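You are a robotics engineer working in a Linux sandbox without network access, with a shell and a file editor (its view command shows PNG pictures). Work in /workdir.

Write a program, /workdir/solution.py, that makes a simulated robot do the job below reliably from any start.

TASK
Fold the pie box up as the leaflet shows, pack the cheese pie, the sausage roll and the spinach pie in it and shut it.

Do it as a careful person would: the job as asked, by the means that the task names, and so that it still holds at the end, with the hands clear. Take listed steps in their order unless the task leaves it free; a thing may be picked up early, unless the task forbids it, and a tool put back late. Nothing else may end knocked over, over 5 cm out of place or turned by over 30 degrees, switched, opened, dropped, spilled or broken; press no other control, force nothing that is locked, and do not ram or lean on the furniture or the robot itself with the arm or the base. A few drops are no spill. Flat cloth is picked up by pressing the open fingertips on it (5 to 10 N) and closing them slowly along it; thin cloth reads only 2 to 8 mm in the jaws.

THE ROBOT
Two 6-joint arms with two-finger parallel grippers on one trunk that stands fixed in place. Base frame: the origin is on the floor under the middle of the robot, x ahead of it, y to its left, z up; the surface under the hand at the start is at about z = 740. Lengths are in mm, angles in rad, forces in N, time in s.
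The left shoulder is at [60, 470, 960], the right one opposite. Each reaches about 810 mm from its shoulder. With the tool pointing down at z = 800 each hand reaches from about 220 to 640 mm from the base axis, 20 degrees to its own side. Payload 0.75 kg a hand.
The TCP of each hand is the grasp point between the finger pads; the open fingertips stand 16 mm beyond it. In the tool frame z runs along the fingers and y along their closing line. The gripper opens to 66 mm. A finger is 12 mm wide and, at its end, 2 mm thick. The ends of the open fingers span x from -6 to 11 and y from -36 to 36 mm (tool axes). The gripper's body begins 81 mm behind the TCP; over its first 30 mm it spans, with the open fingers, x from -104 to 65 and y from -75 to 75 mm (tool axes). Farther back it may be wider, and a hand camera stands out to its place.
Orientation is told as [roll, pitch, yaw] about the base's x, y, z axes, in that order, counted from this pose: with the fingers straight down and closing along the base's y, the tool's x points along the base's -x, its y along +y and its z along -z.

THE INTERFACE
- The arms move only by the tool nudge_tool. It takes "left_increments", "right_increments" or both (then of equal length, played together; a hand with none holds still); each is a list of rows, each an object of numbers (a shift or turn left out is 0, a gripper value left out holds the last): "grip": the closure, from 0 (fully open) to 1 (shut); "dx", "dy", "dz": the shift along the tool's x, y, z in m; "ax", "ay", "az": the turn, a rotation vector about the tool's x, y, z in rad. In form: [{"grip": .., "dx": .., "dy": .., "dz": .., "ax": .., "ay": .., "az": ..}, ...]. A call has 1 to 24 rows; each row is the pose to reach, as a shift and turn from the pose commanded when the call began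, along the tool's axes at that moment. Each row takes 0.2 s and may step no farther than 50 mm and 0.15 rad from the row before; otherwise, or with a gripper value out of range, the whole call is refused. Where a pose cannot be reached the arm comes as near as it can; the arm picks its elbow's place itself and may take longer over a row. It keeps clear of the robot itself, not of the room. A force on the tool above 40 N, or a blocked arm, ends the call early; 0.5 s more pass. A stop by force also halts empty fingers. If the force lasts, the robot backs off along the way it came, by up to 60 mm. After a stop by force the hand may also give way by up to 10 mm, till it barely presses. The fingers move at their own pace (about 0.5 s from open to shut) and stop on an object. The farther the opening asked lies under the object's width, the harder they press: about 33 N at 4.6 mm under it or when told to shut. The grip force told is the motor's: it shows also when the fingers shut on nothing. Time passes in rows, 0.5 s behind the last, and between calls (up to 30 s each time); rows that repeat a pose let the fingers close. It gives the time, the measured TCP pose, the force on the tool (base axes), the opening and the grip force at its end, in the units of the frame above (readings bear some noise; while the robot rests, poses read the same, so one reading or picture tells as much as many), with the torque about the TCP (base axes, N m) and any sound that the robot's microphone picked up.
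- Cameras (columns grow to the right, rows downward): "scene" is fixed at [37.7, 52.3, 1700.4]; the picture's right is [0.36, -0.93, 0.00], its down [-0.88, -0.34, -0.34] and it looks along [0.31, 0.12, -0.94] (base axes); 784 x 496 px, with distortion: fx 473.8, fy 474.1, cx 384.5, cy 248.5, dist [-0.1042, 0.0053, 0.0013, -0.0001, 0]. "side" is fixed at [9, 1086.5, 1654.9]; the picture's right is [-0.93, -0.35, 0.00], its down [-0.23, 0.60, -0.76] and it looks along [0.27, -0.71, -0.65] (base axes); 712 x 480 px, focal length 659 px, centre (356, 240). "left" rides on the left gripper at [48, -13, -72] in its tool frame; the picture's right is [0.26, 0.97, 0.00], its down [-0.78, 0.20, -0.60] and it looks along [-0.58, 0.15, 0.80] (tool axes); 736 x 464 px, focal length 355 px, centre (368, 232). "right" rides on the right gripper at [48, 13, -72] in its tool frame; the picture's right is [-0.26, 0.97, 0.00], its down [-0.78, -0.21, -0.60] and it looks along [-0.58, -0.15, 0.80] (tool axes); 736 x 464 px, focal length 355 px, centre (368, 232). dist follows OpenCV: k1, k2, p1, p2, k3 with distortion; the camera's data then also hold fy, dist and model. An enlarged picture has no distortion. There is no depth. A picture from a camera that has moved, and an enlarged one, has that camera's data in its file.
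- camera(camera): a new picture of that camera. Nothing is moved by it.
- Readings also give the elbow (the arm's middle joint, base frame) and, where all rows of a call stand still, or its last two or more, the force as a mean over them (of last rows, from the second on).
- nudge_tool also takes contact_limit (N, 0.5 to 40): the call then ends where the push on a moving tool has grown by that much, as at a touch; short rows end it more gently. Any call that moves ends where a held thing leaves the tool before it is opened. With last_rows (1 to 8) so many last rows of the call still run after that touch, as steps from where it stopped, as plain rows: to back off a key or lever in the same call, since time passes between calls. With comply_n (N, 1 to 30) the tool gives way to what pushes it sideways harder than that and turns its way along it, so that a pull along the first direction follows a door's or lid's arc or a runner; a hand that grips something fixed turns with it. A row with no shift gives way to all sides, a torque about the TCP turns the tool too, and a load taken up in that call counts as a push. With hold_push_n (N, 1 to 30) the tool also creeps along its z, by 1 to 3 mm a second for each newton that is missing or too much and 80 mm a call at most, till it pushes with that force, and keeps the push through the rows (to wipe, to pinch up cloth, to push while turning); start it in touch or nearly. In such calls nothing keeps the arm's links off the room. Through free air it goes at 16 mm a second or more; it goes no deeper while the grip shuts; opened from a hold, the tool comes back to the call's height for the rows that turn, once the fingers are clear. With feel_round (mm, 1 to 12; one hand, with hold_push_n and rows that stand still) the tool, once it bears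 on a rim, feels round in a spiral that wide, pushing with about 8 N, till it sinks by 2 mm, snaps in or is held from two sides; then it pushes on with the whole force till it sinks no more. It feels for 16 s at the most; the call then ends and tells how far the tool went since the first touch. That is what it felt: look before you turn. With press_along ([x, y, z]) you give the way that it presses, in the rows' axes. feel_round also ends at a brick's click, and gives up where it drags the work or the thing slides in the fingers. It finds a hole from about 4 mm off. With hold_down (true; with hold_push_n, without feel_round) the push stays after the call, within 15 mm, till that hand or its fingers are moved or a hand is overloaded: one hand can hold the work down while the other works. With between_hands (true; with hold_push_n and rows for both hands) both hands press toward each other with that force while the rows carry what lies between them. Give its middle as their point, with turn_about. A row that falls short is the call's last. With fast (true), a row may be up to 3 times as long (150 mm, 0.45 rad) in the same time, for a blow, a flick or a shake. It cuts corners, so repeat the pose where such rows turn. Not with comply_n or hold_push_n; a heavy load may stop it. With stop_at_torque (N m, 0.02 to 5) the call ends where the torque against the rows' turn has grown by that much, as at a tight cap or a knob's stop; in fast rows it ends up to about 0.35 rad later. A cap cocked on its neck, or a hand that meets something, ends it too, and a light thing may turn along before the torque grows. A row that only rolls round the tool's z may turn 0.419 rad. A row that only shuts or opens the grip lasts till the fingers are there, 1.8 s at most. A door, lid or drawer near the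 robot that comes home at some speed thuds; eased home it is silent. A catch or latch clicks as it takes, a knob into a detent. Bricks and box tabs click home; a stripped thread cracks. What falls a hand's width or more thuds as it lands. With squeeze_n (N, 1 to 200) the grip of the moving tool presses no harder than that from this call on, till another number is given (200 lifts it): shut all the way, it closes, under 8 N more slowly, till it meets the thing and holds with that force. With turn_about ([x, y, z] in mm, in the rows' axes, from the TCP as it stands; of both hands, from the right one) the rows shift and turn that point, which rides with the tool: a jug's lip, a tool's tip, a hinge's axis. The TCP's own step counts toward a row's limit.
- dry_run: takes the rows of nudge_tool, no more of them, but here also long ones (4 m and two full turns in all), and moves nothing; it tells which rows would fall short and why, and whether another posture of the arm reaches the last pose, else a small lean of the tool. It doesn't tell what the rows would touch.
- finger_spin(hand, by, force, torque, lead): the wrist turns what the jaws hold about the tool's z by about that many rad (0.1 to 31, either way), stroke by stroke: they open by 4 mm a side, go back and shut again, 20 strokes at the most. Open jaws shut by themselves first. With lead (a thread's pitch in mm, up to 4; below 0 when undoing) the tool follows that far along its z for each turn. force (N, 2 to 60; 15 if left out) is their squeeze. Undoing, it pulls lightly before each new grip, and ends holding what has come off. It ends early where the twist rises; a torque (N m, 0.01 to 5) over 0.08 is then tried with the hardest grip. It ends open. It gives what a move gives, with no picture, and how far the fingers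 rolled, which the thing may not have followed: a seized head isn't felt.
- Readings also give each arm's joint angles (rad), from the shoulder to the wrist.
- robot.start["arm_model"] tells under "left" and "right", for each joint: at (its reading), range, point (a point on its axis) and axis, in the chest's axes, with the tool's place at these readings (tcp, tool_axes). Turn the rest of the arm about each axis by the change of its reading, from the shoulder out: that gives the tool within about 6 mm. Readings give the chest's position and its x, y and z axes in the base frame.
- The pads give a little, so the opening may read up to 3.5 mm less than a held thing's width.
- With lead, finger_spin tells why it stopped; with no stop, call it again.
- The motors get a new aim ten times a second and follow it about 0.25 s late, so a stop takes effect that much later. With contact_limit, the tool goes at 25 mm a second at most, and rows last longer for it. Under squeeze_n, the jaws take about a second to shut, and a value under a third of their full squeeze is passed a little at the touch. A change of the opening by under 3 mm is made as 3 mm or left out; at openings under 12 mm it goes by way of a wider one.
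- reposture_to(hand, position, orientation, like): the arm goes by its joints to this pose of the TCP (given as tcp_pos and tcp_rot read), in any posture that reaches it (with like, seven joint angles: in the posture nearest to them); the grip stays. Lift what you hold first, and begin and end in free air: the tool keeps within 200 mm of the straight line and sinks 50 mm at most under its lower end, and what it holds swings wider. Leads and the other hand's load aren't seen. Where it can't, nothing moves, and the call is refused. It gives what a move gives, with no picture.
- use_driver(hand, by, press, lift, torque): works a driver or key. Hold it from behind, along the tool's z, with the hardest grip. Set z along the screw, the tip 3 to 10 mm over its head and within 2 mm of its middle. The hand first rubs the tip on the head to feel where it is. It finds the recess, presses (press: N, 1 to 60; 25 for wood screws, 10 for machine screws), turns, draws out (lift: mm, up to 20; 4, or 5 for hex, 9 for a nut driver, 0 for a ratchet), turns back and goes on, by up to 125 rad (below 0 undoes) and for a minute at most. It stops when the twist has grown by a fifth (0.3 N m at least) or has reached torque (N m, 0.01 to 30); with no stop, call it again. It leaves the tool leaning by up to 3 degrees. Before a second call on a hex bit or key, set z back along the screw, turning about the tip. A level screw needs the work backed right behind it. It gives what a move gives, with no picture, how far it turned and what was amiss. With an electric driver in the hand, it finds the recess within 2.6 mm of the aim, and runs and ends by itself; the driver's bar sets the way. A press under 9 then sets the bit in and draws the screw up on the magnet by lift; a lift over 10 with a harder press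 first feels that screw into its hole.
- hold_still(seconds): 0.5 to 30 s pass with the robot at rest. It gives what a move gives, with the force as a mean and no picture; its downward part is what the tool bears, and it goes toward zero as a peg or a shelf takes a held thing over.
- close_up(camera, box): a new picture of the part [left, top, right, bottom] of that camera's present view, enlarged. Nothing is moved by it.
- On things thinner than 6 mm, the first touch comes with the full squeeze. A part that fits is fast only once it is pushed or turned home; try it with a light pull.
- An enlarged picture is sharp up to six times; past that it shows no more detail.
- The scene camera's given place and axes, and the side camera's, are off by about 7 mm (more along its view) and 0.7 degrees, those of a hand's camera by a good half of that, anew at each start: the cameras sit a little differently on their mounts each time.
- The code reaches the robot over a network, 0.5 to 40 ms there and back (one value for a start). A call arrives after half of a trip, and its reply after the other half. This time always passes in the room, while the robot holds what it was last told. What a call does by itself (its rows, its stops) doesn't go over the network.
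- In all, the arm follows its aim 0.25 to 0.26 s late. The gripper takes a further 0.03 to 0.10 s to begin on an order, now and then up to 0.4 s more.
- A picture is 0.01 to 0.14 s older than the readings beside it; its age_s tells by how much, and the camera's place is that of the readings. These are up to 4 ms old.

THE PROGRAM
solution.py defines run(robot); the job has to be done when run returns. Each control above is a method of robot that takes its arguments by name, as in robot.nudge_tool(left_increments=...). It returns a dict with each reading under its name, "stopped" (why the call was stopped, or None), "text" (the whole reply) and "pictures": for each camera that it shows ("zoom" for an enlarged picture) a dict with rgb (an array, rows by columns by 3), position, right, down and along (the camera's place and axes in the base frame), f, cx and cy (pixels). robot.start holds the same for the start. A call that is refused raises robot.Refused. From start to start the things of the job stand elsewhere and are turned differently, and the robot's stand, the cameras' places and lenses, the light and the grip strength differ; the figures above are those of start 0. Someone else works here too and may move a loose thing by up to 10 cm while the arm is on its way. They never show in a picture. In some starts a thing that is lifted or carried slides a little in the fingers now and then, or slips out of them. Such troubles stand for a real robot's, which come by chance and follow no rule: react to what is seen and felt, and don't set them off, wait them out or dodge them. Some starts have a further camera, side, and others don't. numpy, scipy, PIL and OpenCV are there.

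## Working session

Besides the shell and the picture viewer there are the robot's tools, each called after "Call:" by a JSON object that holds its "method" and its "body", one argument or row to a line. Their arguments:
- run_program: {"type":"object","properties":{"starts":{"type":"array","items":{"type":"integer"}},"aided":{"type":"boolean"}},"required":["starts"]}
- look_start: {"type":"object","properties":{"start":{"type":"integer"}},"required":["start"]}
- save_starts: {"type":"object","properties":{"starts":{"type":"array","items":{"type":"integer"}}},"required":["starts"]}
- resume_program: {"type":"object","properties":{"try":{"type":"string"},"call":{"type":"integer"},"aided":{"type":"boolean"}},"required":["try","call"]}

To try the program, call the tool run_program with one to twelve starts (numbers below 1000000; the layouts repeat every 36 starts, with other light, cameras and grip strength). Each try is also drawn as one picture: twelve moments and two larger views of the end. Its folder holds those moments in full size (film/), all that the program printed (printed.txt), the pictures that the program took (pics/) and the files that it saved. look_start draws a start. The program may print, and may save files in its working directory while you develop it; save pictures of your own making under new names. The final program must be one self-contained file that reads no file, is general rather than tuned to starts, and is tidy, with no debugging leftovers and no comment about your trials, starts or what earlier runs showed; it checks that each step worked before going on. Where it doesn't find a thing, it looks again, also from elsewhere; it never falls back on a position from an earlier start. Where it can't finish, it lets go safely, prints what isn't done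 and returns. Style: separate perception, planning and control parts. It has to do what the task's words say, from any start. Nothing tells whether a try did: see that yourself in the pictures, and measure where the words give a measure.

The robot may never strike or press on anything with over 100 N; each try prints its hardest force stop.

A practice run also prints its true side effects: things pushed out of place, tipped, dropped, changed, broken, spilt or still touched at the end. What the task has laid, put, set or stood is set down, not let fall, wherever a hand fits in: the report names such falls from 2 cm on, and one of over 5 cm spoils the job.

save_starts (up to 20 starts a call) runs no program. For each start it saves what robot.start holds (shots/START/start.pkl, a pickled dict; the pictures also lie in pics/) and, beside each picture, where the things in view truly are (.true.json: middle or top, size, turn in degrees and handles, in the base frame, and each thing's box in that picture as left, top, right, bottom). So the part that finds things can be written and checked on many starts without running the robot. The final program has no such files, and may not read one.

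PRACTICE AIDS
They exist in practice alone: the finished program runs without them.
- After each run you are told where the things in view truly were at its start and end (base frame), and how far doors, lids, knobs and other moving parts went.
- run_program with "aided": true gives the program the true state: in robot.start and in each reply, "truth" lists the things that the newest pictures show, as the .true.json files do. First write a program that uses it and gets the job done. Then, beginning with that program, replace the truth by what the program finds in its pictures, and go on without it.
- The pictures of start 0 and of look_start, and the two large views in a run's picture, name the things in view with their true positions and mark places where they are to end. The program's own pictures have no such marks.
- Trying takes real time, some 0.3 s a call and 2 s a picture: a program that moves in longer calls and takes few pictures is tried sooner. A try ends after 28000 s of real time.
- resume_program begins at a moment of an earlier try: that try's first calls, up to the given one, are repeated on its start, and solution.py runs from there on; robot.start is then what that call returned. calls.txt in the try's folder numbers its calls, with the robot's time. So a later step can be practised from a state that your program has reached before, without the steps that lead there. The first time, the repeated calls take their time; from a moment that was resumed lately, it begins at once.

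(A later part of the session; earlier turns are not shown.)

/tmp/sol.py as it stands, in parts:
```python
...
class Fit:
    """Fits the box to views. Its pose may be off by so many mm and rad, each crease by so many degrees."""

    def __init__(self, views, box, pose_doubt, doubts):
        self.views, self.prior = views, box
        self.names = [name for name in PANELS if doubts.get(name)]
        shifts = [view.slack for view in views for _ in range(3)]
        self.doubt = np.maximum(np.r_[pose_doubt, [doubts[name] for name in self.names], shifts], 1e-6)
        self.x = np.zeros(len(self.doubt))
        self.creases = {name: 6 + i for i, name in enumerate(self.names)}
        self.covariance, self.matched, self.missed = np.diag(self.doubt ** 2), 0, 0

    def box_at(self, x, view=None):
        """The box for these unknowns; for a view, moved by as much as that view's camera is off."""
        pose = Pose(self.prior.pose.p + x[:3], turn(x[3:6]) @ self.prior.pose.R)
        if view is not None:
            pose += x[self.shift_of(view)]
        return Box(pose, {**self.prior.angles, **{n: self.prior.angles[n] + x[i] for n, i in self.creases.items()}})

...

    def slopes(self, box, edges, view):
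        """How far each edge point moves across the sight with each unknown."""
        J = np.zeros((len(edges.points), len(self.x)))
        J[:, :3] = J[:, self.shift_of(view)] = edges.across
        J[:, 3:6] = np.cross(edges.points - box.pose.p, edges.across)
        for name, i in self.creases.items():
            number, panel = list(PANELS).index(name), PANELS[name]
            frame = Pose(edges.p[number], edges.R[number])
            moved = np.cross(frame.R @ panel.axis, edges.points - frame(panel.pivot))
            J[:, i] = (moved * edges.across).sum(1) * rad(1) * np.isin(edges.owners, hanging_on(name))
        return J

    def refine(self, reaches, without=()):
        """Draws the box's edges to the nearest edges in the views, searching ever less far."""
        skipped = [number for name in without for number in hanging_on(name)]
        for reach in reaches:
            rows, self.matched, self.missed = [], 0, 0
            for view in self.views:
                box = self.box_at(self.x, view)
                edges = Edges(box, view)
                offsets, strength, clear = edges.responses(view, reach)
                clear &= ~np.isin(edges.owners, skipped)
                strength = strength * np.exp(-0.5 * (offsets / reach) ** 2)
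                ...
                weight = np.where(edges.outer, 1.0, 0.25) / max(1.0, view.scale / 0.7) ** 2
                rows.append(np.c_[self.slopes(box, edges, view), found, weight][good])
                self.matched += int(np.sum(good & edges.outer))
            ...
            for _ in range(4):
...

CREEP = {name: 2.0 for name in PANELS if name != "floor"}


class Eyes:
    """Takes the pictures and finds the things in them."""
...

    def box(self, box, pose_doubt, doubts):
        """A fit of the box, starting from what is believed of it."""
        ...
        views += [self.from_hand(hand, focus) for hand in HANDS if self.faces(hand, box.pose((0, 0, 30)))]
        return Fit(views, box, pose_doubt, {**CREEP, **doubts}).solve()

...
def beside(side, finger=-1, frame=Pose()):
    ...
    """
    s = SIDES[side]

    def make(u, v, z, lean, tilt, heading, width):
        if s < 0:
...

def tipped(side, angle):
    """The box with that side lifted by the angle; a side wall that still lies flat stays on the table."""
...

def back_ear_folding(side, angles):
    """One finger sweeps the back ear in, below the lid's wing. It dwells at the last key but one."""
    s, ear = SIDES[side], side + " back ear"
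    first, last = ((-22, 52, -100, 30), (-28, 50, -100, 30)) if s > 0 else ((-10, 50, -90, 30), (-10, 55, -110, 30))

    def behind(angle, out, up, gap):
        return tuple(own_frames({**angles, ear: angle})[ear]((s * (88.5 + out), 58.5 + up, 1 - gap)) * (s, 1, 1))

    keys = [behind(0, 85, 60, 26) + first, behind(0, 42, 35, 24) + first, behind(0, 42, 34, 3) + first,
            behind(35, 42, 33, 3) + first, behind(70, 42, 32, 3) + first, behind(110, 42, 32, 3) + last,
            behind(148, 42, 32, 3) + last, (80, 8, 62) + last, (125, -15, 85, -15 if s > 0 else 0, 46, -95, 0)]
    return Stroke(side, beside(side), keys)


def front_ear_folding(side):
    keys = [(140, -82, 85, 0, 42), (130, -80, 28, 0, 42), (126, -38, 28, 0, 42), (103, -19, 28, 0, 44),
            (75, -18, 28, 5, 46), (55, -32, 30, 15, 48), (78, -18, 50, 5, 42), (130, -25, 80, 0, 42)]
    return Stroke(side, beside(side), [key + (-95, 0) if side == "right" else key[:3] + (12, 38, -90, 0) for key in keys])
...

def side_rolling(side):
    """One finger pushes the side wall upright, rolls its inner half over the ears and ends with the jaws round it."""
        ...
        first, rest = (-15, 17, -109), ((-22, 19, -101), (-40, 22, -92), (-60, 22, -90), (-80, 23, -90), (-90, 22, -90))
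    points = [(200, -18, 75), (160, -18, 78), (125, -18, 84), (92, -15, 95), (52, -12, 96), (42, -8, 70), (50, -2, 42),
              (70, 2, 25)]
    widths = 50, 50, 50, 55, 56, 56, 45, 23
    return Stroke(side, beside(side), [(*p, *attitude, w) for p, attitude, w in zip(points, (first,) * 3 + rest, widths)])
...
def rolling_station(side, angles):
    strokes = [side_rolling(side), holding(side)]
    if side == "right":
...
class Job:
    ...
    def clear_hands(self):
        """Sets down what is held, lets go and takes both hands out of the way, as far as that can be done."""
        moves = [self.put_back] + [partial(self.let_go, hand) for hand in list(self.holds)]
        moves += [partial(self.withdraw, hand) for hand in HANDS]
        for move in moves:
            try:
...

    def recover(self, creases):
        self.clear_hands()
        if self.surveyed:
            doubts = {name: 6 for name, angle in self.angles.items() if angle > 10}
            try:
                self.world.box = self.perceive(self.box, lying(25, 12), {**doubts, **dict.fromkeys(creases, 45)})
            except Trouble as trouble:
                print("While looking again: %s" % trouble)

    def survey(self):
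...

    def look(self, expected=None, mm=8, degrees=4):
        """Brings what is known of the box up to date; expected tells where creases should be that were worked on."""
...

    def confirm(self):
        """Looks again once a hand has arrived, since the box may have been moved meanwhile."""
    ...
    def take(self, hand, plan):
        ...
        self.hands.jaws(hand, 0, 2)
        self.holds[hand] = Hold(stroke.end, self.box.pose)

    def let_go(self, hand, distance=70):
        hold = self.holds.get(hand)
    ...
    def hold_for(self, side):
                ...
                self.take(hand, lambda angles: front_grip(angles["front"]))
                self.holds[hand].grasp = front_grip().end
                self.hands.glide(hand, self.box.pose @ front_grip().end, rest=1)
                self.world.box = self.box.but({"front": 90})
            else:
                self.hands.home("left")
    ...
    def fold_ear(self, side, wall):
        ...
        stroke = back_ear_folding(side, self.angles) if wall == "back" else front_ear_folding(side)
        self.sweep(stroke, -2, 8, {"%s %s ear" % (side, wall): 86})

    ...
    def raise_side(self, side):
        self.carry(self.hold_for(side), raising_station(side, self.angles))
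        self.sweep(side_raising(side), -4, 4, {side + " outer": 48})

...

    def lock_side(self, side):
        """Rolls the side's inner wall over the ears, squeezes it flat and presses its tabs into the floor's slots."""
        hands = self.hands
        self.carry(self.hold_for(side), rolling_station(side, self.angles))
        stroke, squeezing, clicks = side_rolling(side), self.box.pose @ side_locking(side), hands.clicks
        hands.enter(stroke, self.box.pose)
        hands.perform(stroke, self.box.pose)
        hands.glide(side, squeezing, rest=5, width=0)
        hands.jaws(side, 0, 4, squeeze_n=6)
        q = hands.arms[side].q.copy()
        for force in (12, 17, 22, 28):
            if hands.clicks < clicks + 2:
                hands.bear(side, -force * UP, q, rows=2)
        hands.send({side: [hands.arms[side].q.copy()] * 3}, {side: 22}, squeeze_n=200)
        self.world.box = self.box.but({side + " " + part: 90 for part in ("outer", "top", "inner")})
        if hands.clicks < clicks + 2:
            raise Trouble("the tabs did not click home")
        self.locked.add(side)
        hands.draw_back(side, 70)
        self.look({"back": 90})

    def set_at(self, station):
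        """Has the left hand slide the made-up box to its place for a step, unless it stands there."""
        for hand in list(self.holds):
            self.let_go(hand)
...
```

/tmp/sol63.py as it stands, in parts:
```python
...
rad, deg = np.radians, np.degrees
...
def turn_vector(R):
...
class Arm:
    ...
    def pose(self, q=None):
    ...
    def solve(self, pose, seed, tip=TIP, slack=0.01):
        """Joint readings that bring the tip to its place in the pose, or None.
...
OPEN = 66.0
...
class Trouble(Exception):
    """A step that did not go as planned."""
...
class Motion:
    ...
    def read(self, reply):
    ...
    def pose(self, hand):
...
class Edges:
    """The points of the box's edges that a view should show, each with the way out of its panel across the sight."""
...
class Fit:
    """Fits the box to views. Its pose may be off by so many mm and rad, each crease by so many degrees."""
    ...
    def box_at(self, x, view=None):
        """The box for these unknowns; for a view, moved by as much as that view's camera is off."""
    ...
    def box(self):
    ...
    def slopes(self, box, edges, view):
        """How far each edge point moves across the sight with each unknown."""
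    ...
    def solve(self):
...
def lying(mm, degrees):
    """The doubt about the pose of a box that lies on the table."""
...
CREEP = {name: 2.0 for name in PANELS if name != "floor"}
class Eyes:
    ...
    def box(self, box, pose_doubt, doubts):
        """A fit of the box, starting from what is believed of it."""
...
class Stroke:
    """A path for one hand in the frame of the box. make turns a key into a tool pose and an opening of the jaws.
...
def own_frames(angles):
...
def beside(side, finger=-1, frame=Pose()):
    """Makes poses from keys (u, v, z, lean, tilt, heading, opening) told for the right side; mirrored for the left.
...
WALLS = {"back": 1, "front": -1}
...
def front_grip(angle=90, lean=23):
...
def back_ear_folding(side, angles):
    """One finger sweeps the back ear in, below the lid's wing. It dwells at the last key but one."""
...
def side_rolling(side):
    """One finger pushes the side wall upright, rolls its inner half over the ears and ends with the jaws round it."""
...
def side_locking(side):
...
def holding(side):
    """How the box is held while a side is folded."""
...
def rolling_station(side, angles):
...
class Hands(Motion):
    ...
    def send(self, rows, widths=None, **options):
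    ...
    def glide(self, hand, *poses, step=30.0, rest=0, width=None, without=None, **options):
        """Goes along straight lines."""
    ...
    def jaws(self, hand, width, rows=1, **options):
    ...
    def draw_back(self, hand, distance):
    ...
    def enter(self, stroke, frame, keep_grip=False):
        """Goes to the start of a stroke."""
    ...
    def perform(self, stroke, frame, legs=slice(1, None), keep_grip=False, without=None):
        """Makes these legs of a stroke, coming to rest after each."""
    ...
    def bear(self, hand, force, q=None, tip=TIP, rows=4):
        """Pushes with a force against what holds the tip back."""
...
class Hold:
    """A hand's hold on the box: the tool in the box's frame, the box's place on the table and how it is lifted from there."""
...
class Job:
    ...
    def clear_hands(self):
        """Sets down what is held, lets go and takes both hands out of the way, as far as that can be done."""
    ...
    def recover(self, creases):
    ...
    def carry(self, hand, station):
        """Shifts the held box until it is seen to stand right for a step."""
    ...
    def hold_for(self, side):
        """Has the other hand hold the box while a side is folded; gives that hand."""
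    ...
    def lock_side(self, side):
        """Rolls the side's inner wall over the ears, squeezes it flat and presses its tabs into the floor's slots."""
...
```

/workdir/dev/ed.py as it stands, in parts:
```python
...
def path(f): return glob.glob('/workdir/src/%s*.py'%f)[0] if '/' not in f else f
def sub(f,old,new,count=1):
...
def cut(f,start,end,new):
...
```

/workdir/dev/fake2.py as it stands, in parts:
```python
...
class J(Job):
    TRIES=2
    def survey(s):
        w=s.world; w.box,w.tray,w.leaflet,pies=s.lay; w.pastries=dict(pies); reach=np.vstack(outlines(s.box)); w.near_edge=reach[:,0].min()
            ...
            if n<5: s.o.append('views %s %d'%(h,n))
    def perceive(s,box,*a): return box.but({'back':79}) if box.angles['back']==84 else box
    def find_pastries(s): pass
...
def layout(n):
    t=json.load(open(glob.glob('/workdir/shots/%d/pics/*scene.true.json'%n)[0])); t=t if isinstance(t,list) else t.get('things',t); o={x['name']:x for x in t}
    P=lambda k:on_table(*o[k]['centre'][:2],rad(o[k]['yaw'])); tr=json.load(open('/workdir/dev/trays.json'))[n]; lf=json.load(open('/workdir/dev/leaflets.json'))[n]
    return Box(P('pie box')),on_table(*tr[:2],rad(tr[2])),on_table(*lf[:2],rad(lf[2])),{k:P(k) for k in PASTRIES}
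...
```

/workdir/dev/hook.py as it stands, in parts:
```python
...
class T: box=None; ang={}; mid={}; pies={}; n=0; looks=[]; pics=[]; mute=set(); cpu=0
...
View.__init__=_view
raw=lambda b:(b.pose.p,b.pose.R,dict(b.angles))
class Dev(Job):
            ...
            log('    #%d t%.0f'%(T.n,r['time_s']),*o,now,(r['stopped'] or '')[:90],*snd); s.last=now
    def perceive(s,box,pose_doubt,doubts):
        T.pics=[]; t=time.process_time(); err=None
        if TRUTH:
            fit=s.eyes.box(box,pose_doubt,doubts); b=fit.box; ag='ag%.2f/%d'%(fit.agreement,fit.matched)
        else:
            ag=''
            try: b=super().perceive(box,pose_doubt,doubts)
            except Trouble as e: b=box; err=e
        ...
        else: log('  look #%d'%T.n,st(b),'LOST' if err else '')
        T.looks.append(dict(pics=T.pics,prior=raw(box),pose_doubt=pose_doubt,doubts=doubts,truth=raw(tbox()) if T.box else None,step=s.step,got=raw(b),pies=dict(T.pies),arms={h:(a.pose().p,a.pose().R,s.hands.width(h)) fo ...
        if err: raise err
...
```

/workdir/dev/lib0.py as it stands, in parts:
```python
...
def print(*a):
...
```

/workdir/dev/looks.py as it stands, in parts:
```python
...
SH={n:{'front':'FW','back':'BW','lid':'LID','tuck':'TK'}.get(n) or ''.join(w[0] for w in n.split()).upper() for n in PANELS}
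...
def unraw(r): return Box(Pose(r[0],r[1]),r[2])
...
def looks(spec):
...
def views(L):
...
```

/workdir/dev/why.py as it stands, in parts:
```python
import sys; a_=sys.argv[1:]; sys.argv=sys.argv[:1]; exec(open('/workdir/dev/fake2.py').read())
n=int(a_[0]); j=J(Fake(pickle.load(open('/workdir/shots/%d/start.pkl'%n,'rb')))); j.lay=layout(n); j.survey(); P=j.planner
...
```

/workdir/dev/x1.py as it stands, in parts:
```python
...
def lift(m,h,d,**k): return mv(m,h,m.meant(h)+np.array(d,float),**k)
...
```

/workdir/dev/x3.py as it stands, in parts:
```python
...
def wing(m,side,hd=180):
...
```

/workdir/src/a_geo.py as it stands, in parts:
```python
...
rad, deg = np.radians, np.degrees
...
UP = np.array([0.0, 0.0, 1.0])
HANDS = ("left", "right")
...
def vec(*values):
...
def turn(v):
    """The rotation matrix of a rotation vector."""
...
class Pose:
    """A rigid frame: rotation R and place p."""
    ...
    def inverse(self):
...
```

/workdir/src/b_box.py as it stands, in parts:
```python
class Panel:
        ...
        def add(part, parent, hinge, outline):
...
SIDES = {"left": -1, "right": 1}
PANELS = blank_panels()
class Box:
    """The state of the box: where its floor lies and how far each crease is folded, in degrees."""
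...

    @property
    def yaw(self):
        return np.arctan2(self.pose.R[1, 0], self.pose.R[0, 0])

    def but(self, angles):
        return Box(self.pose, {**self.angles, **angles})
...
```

```bash
cd /workdir
cat > /tmp/e.py <<'E'
import sys; sys.path.insert(0,'/workdir/dev')
from ed import *
cut('h_','def back_ear_folding','def front_ear_folding','''def back_ear_folding(side, angles):
    """One finger sweeps the back ear in, below the lid's wing. The back wall gives way unless it is locked already."""
    s, ear = SIDES[side], side + " back ear"
    first, last = ((-22, 52, -100, 30), (-28, 50, -100, 30)) if s > 0 else ((-10, 50, -90, 30), (-10, 55, -110, 30))

    def behind(angle, out, up, gap, back=angles["back"]):
        return tuple(own_frames({"back": back, ear: angle})[ear]((s * (88.5 + out), 58.5 + up, 1 - gap)) * (s, 1, 1))

    farthest = behind(157, 43, 25, 3, 66) if s > 0 else behind(150, 42, 32, 3)
    keys = [behind(0, 85, 60, 26) + first, behind(0, 42, 35, 24) + first, behind(0, 42, 34, 3) + first,
            behind(35, 42, 33, 3) + first, behind(70, 42, 32, 3) + first, behind(110, 42, 31, 3) + last,
            farthest + last, (80, 8, 62) + last, (125, -15, 85, -15 if s > 0 else 0, 46, -95, 0)]
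    return Stroke(side, beside(side), keys)


''')
sub('h_','(55, -32, 30, 15, 48)','(54, -35, 30, 15, 48)')
sub('h_','def side_rolling(side):','def side_rolling(side, angles):')
sub('h_','''    points = [(200, -18, 75), (160, -18, 78), (125, -18, 84), (92, -15, 95), (52, -12, 96), (42, -8, 70), (50, -2, 42),
              (70, 2, 25)]
''','''    slope = rad(np.clip(angles[side + " outer"], 38, 50))
    end, height = 90.7 + 133 * np.cos(slope), 133 * np.sin(slope)
    points = [(end + 19, -18, height - 24), (160, -18, height / 2 + 27), (125, -18, 84), (92, -15, 95), (52, -12, 96),
              (42, -8, 70), (50, -2, 42), (70, 2, 25)]
''')
sub('i_','side_rolling(side), holding(side)','side_rolling(side, angles), holding(side)')
# fit about a pivot
sub('f_','''    """Fits the box to views. Its pose may be off by so many mm and rad, each crease by so many degrees."""

    def __init__(self, views, box, pose_doubt, doubts):
        self.views, self.prior = views, box
''','''    """Fits the box to views. Its pose may be off by so many mm and by so many rad about a point of its own, the pivot;
    each crease may be off by so many degrees."""

    def __init__(self, views, box, pose_doubt, doubts, pivot=(0, 0, 0)):
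        self.views, self.prior, self.pivot = views, box, box.pose(pivot)
''')
sub('f_','pose = Pose(self.prior.pose.p + x[:3], turn(x[3:6]) @ self.prior.pose.R)','pose = Pose(self.pivot + x[:3], turn(x[3:6])) @ (self.prior.pose + -self.pivot)')
sub('f_','np.cross(edges.points - box.pose.p, edges.across)','np.cross(edges.points - self.pivot - self.x[:3], edges.across)')
sub('f_','def slopes(self, box, edges, view):','def slopes(self, edges, view):')
sub('f_','''                box = self.box_at(self.x, view)
                edges = Edges(box, view)
''','''                edges = Edges(self.box_at(self.x, view), view)
''')
sub('f_','self.slopes(box, edges, view)','self.slopes(edges, view)')
sub('g2','''CREEP = {name: 2.0 for name in PANELS if name != "floor"}


''','')
sub('g2','def box(self, box, pose_doubt, doubts):','def box(self, box, pose_doubt, doubts, pivot):')
sub('g2','{**CREEP, **doubts})','doubts, pivot)')
sub('h_','''    s = SIDES[side]
    pivot, R = vec(-140 if side == "right" else 91, 0, 0), turn((0, -s * rad(angle), 0))
    return Pose(pivot - R @ pivot, R)''','''    R = turn((0, -SIDES[side] * rad(angle), 0))
    return Pose(PIVOTS[side] - R @ PIVOTS[side], R)''')
sub('h_','def tipped(side, angle):','''PIVOTS = {"right": vec(-140, 0, 0), "left": vec(91, 0, 0)}


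def tipped(side, angle):''')
sub('k_','''    @property
    def lifted(self):
        return self.lift.R[2, 2] < 0.999
''','''    @property
    def lifted(self):
        """The side that is off the table, if any."""
        return None if self.lift.R[2, 2] > 0.999 else "right" if self.lift.R[2, 0] > 0 else "left"
''')
cut('k_','    def recover(self','    def survey','''    def recover(self, creases):
        self.clear_hands()
        if self.surveyed:
            try:
                self.look({name: self.angles[name] for name in creases}, 25, 12, 45)
            except Trouble as trouble:
                print("While looking again: %s" % trouble)

''')
cut('k_','    def look(self','    def confirm','''    def creases(self):
        """Where each crease is taken to be while it isn't worked on, and how many degrees it may be off."""
        result = {name: (angle, 3) if angle > 10 else (0, 2) for name, angle in self.angles.items()}
        if self.angles["back"] > 10:
            result["back"] = self.angles["back"], 7
        for side in self.locked:
            result.update({side + " " + part: (90, 0) for part in ("back ear", "front ear", "outer", "top", "inner")})
            result.update(dict.fromkeys(WALLS, (89, 1)))
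        return result

    def look(self, expected=None, mm=8, degrees=4, doubt=20):
        """Brings what is known of the box up to date; expected tells where creases should be that were worked on."""
        creases, pose_doubt, pivot = self.creases(), lying(mm, degrees), (0, 0, 0)
        for hold in self.holds.values():
            pose_doubt += vec(0, 0, 1.5, rad(1.2), rad(1.2), 0)
            if hold.lifted:
                pose_doubt[3], pivot = rad(4), PIVOTS[hold.lifted]
            if hold.lifted == "right":
                creases.update({"left top": (6, 3), "left inner": (4, 3)})
        creases.update({name: (angle, doubt) for name, angle in (expected or {}).items()})
        angles, doubts = ({name: pair[i] for name, pair in creases.items()} for i in (0, 1))
        self.world.box = self.perceive(Box(self.box.pose, angles), pose_doubt, doubts, pivot)

    def perceive(self, box, pose_doubt, doubts, pivot):
        fit = self.eyes.box(box, pose_doubt, doubts, pivot)
        if fit.agreement < 0.6:
            fit = self.eyes.box(box, np.maximum(pose_doubt, lying(60, 20)), doubts, pivot)
        if fit.agreement < 0.6:
            raise Trouble("the box is not where it should be")
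        return fit.box

''')
sub('k_','''        self.holds[hand] = Hold(stroke.end, self.box.pose)

    def let_go''','''        self.note_hold(hand)

    def note_hold(self, hand):
        self.holds[hand] = Hold(self.box.pose.inverse() @ self.hands.pose(hand), self.box.pose)

    def let_go''')
sub('k_','''                self.holds[hand].grasp = front_grip().end
                self.hands.glide(hand, self.box.pose @ front_grip().end, rest=1)
''','''                self.hands.glide(hand, self.box.pose @ front_grip().end, rest=1)
                self.note_hold(hand)
''')
sub('k_','-4, 4, {side + " outer": 48}','-4, 10, {side + " outer": 50}')
sub('k_','-2, 8, {"%s %s ear" % (side, wall): 86}','-2, 10, {"%s %s ear" % (side, wall): 89}')
cut('k_','    def lock_side(self','    def set_at','''    def lock_side(self, side):
        """Rolls the side's inner wall over the ears, squeezes it flat and presses its tabs into the floor's slots."""
        hands = self.hands
        self.carry(self.hold_for(side), rolling_station(side, self.angles))
        stroke, clicks = side_rolling(side, self.angles), hands.clicks
        hands.enter(stroke, self.box.pose)
        try:
            hands.perform(stroke, self.box.pose)
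            hands.glide(side, self.box.pose @ side_locking(side), rest=5, width=0)
            hands.jaws(side, 0, 4, squeeze_n=6)
            q = hands.arms[side].q.copy()
            for force in (12, 17, 22):
                if hands.clicks < clicks + 2:
                    hands.bear(side, -force * UP, q, rows=2)
        finally:
            if hands.clicks >= clicks + 2:
                self.locked.add(side)
            hands.send({side: [hands.arms[side].q.copy()] * 3}, {side: 22 if side in self.locked else OPEN}, squeeze_n=200)
            hands.draw_back(side, 70)
        if side not in self.locked:
            raise Trouble("the tabs did not click home")
        self.look()

''')
sub('k_','''        moves = [self.put_back] + [partial(self.let_go, hand) for hand in list(self.holds)]
        moves += [partial(self.withdraw, hand) for hand in HANDS]
''','''        moves = [self.put_back] + [partial(self.withdraw, hand) for hand in HANDS if hand not in self.holds]
        moves += [partial(move, hand) for hand in self.holds for move in (self.let_go, self.withdraw)]
''')
h='/workdir/dev/hook.py'
sub(h,'def perceive(s,box,pose_doubt,doubts):','def perceive(s,box,pose_doubt,doubts,pivot):')
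sub(h,'s.eyes.box(box,pose_doubt,doubts)','s.eyes.box(box,pose_doubt,doubts,pivot)')
sub(h,'super().perceive(box,pose_doubt,doubts)','super().perceive(box,pose_doubt,doubts,pivot); ag="ag%.2f/%d"%(T.fit.agreement,T.fit.matched)')
sub(h,'doubts=doubts,truth','doubts=doubts,pivot=pivot,truth')
sub(h,"raw=lambda b:","_solve=Fit.solve\ndef _s(s): T.fit=s; return _solve(s)\nFit.solve=_s\nraw=lambda b:")
sub('/workdir/dev/fake2.py',"def perceive(s,box,*a): return box.but({'back':79}) if box.angles['back']==84 else box","def perceive(s,box,*a): return box.but({'back':79}) if box.angles['back']==84 else box")
E
python3 /tmp/e.py; grep -n "__add__" -A3 src/a_geo.py; grep -n "class Box" -A14 src/b_box.py; W=200 ./fk 0 1 9 18
```

```text
68:    def __add__(self, shift):
69-        return Pose(self.p + shift, self.R)
70-
71-    def inverse(self):
68:class Box:
69-    """The state of the box: where its floor lies and how far each crease is folded, in degrees."""
70-
71-    def __init__(self, pose, angles=None):
72-        self.pose = pose
73-        self.angles = {**dict.fromkeys(PANELS, 0.0), **(angles or {})}
74-
75-    @property
76-    def yaw(self):
77-        return np.arctan2(self.pose.R[1, 0], self.pose.R[0, 0])
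78-
79-    def but(self, angles):
80-        return Box(self.pose, {**self.angles, **angles})
81-
82-    def frames(self):
0 views right 4 ft(322,276,-76) rbw(427,267,-104) frbei(385,150,-102) rrs(370,140,-92) sbwu(368,155,-83) flbei(392,148,-85) rls(392,148,-85) ralls(405,150,-72) pcp(335,95,-3) fllw(385,150,-86) t687 cp
9 views right 4 ft(384,315,-69) rbw(403,231,-108) frbei(385,150,-102) rrs(370,140,-92) sbwu(356,155,-83) [21s] flbei(368,160,-93) rls(368,160,-93) ralls(369,174,-76) [7s] pcp(335,107,-11) fllw(373,174
1 ft(371,172,-96) rbw(427,195,-104) frbei(385,150,-102) rrs(370,140,-92) sbwu(368,155,-83) flbei(392,148,-85) rls(392,148,-85) ralls(405,150,-72) pcp(347,95,-3) fllw(385,150,-86) t663 cpu20
18 ft(402,286,-104) rbw(403,231,-108) frbei(385,150,-102) rrs(370,140,-92) sbwu(368,155,-83) flbei(392,148,-85) rls(392,148,-85) ralls(405,150,-72) pcp(347,95,-3) fllw(385,150,-86) t684 cpu19
```

```bash
cd /workdir && python3 - <<'E'
import sys; sys.path.insert(0,'/workdir/dev')
from ed import *
sub('k_','for name, angle in self.angles.items()}\n        if self.angles["back"]','for name, angle in self.angles.items() if name != "floor"}\n        if self.angles["back"]')
E
./mk && OMP_NUM_THREADS=1 python3 - <<'E'
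exec(open('/workdir/dev/looks.py').read())
for L in looks('63:8'):
    if L['n'] in(167,180):
        P,V=views(L); tb=unraw(L['truth']); pr=unraw(L['prior']).but({'left top':6,'left inner':4})
        d={n:(3 if a>10 else 2) for n,a in pr.angles.items() if n!='floor'}; d['back']=7; d.update({k:v for k,v in L['doubts'].items()})
        f=Fit(V,pr,vec(12,12,1.5,rad(4),rad(1.2),rad(6)),d,(-140,0,0)).solve(); e=tb.pose.inverse()@f.box.pose
        print(L['n'],e.p,deg(turn_vector(e.R)),f.agreement,f.matched,{SH[n]:round(f.box.angles[n]-a) for n,a in tb.angles.items() if abs(f.box.angles[n]-a)>3})
E
```

```text
167 [ 0.4  0.4 -0.6] [-0.3 -0.6 -0.1] 0.9802631578947368 447 {}
180 [ 2.1 -1.3  5.1] [-0.9  0.8 -0.6] 0.947265625 485 {}
```

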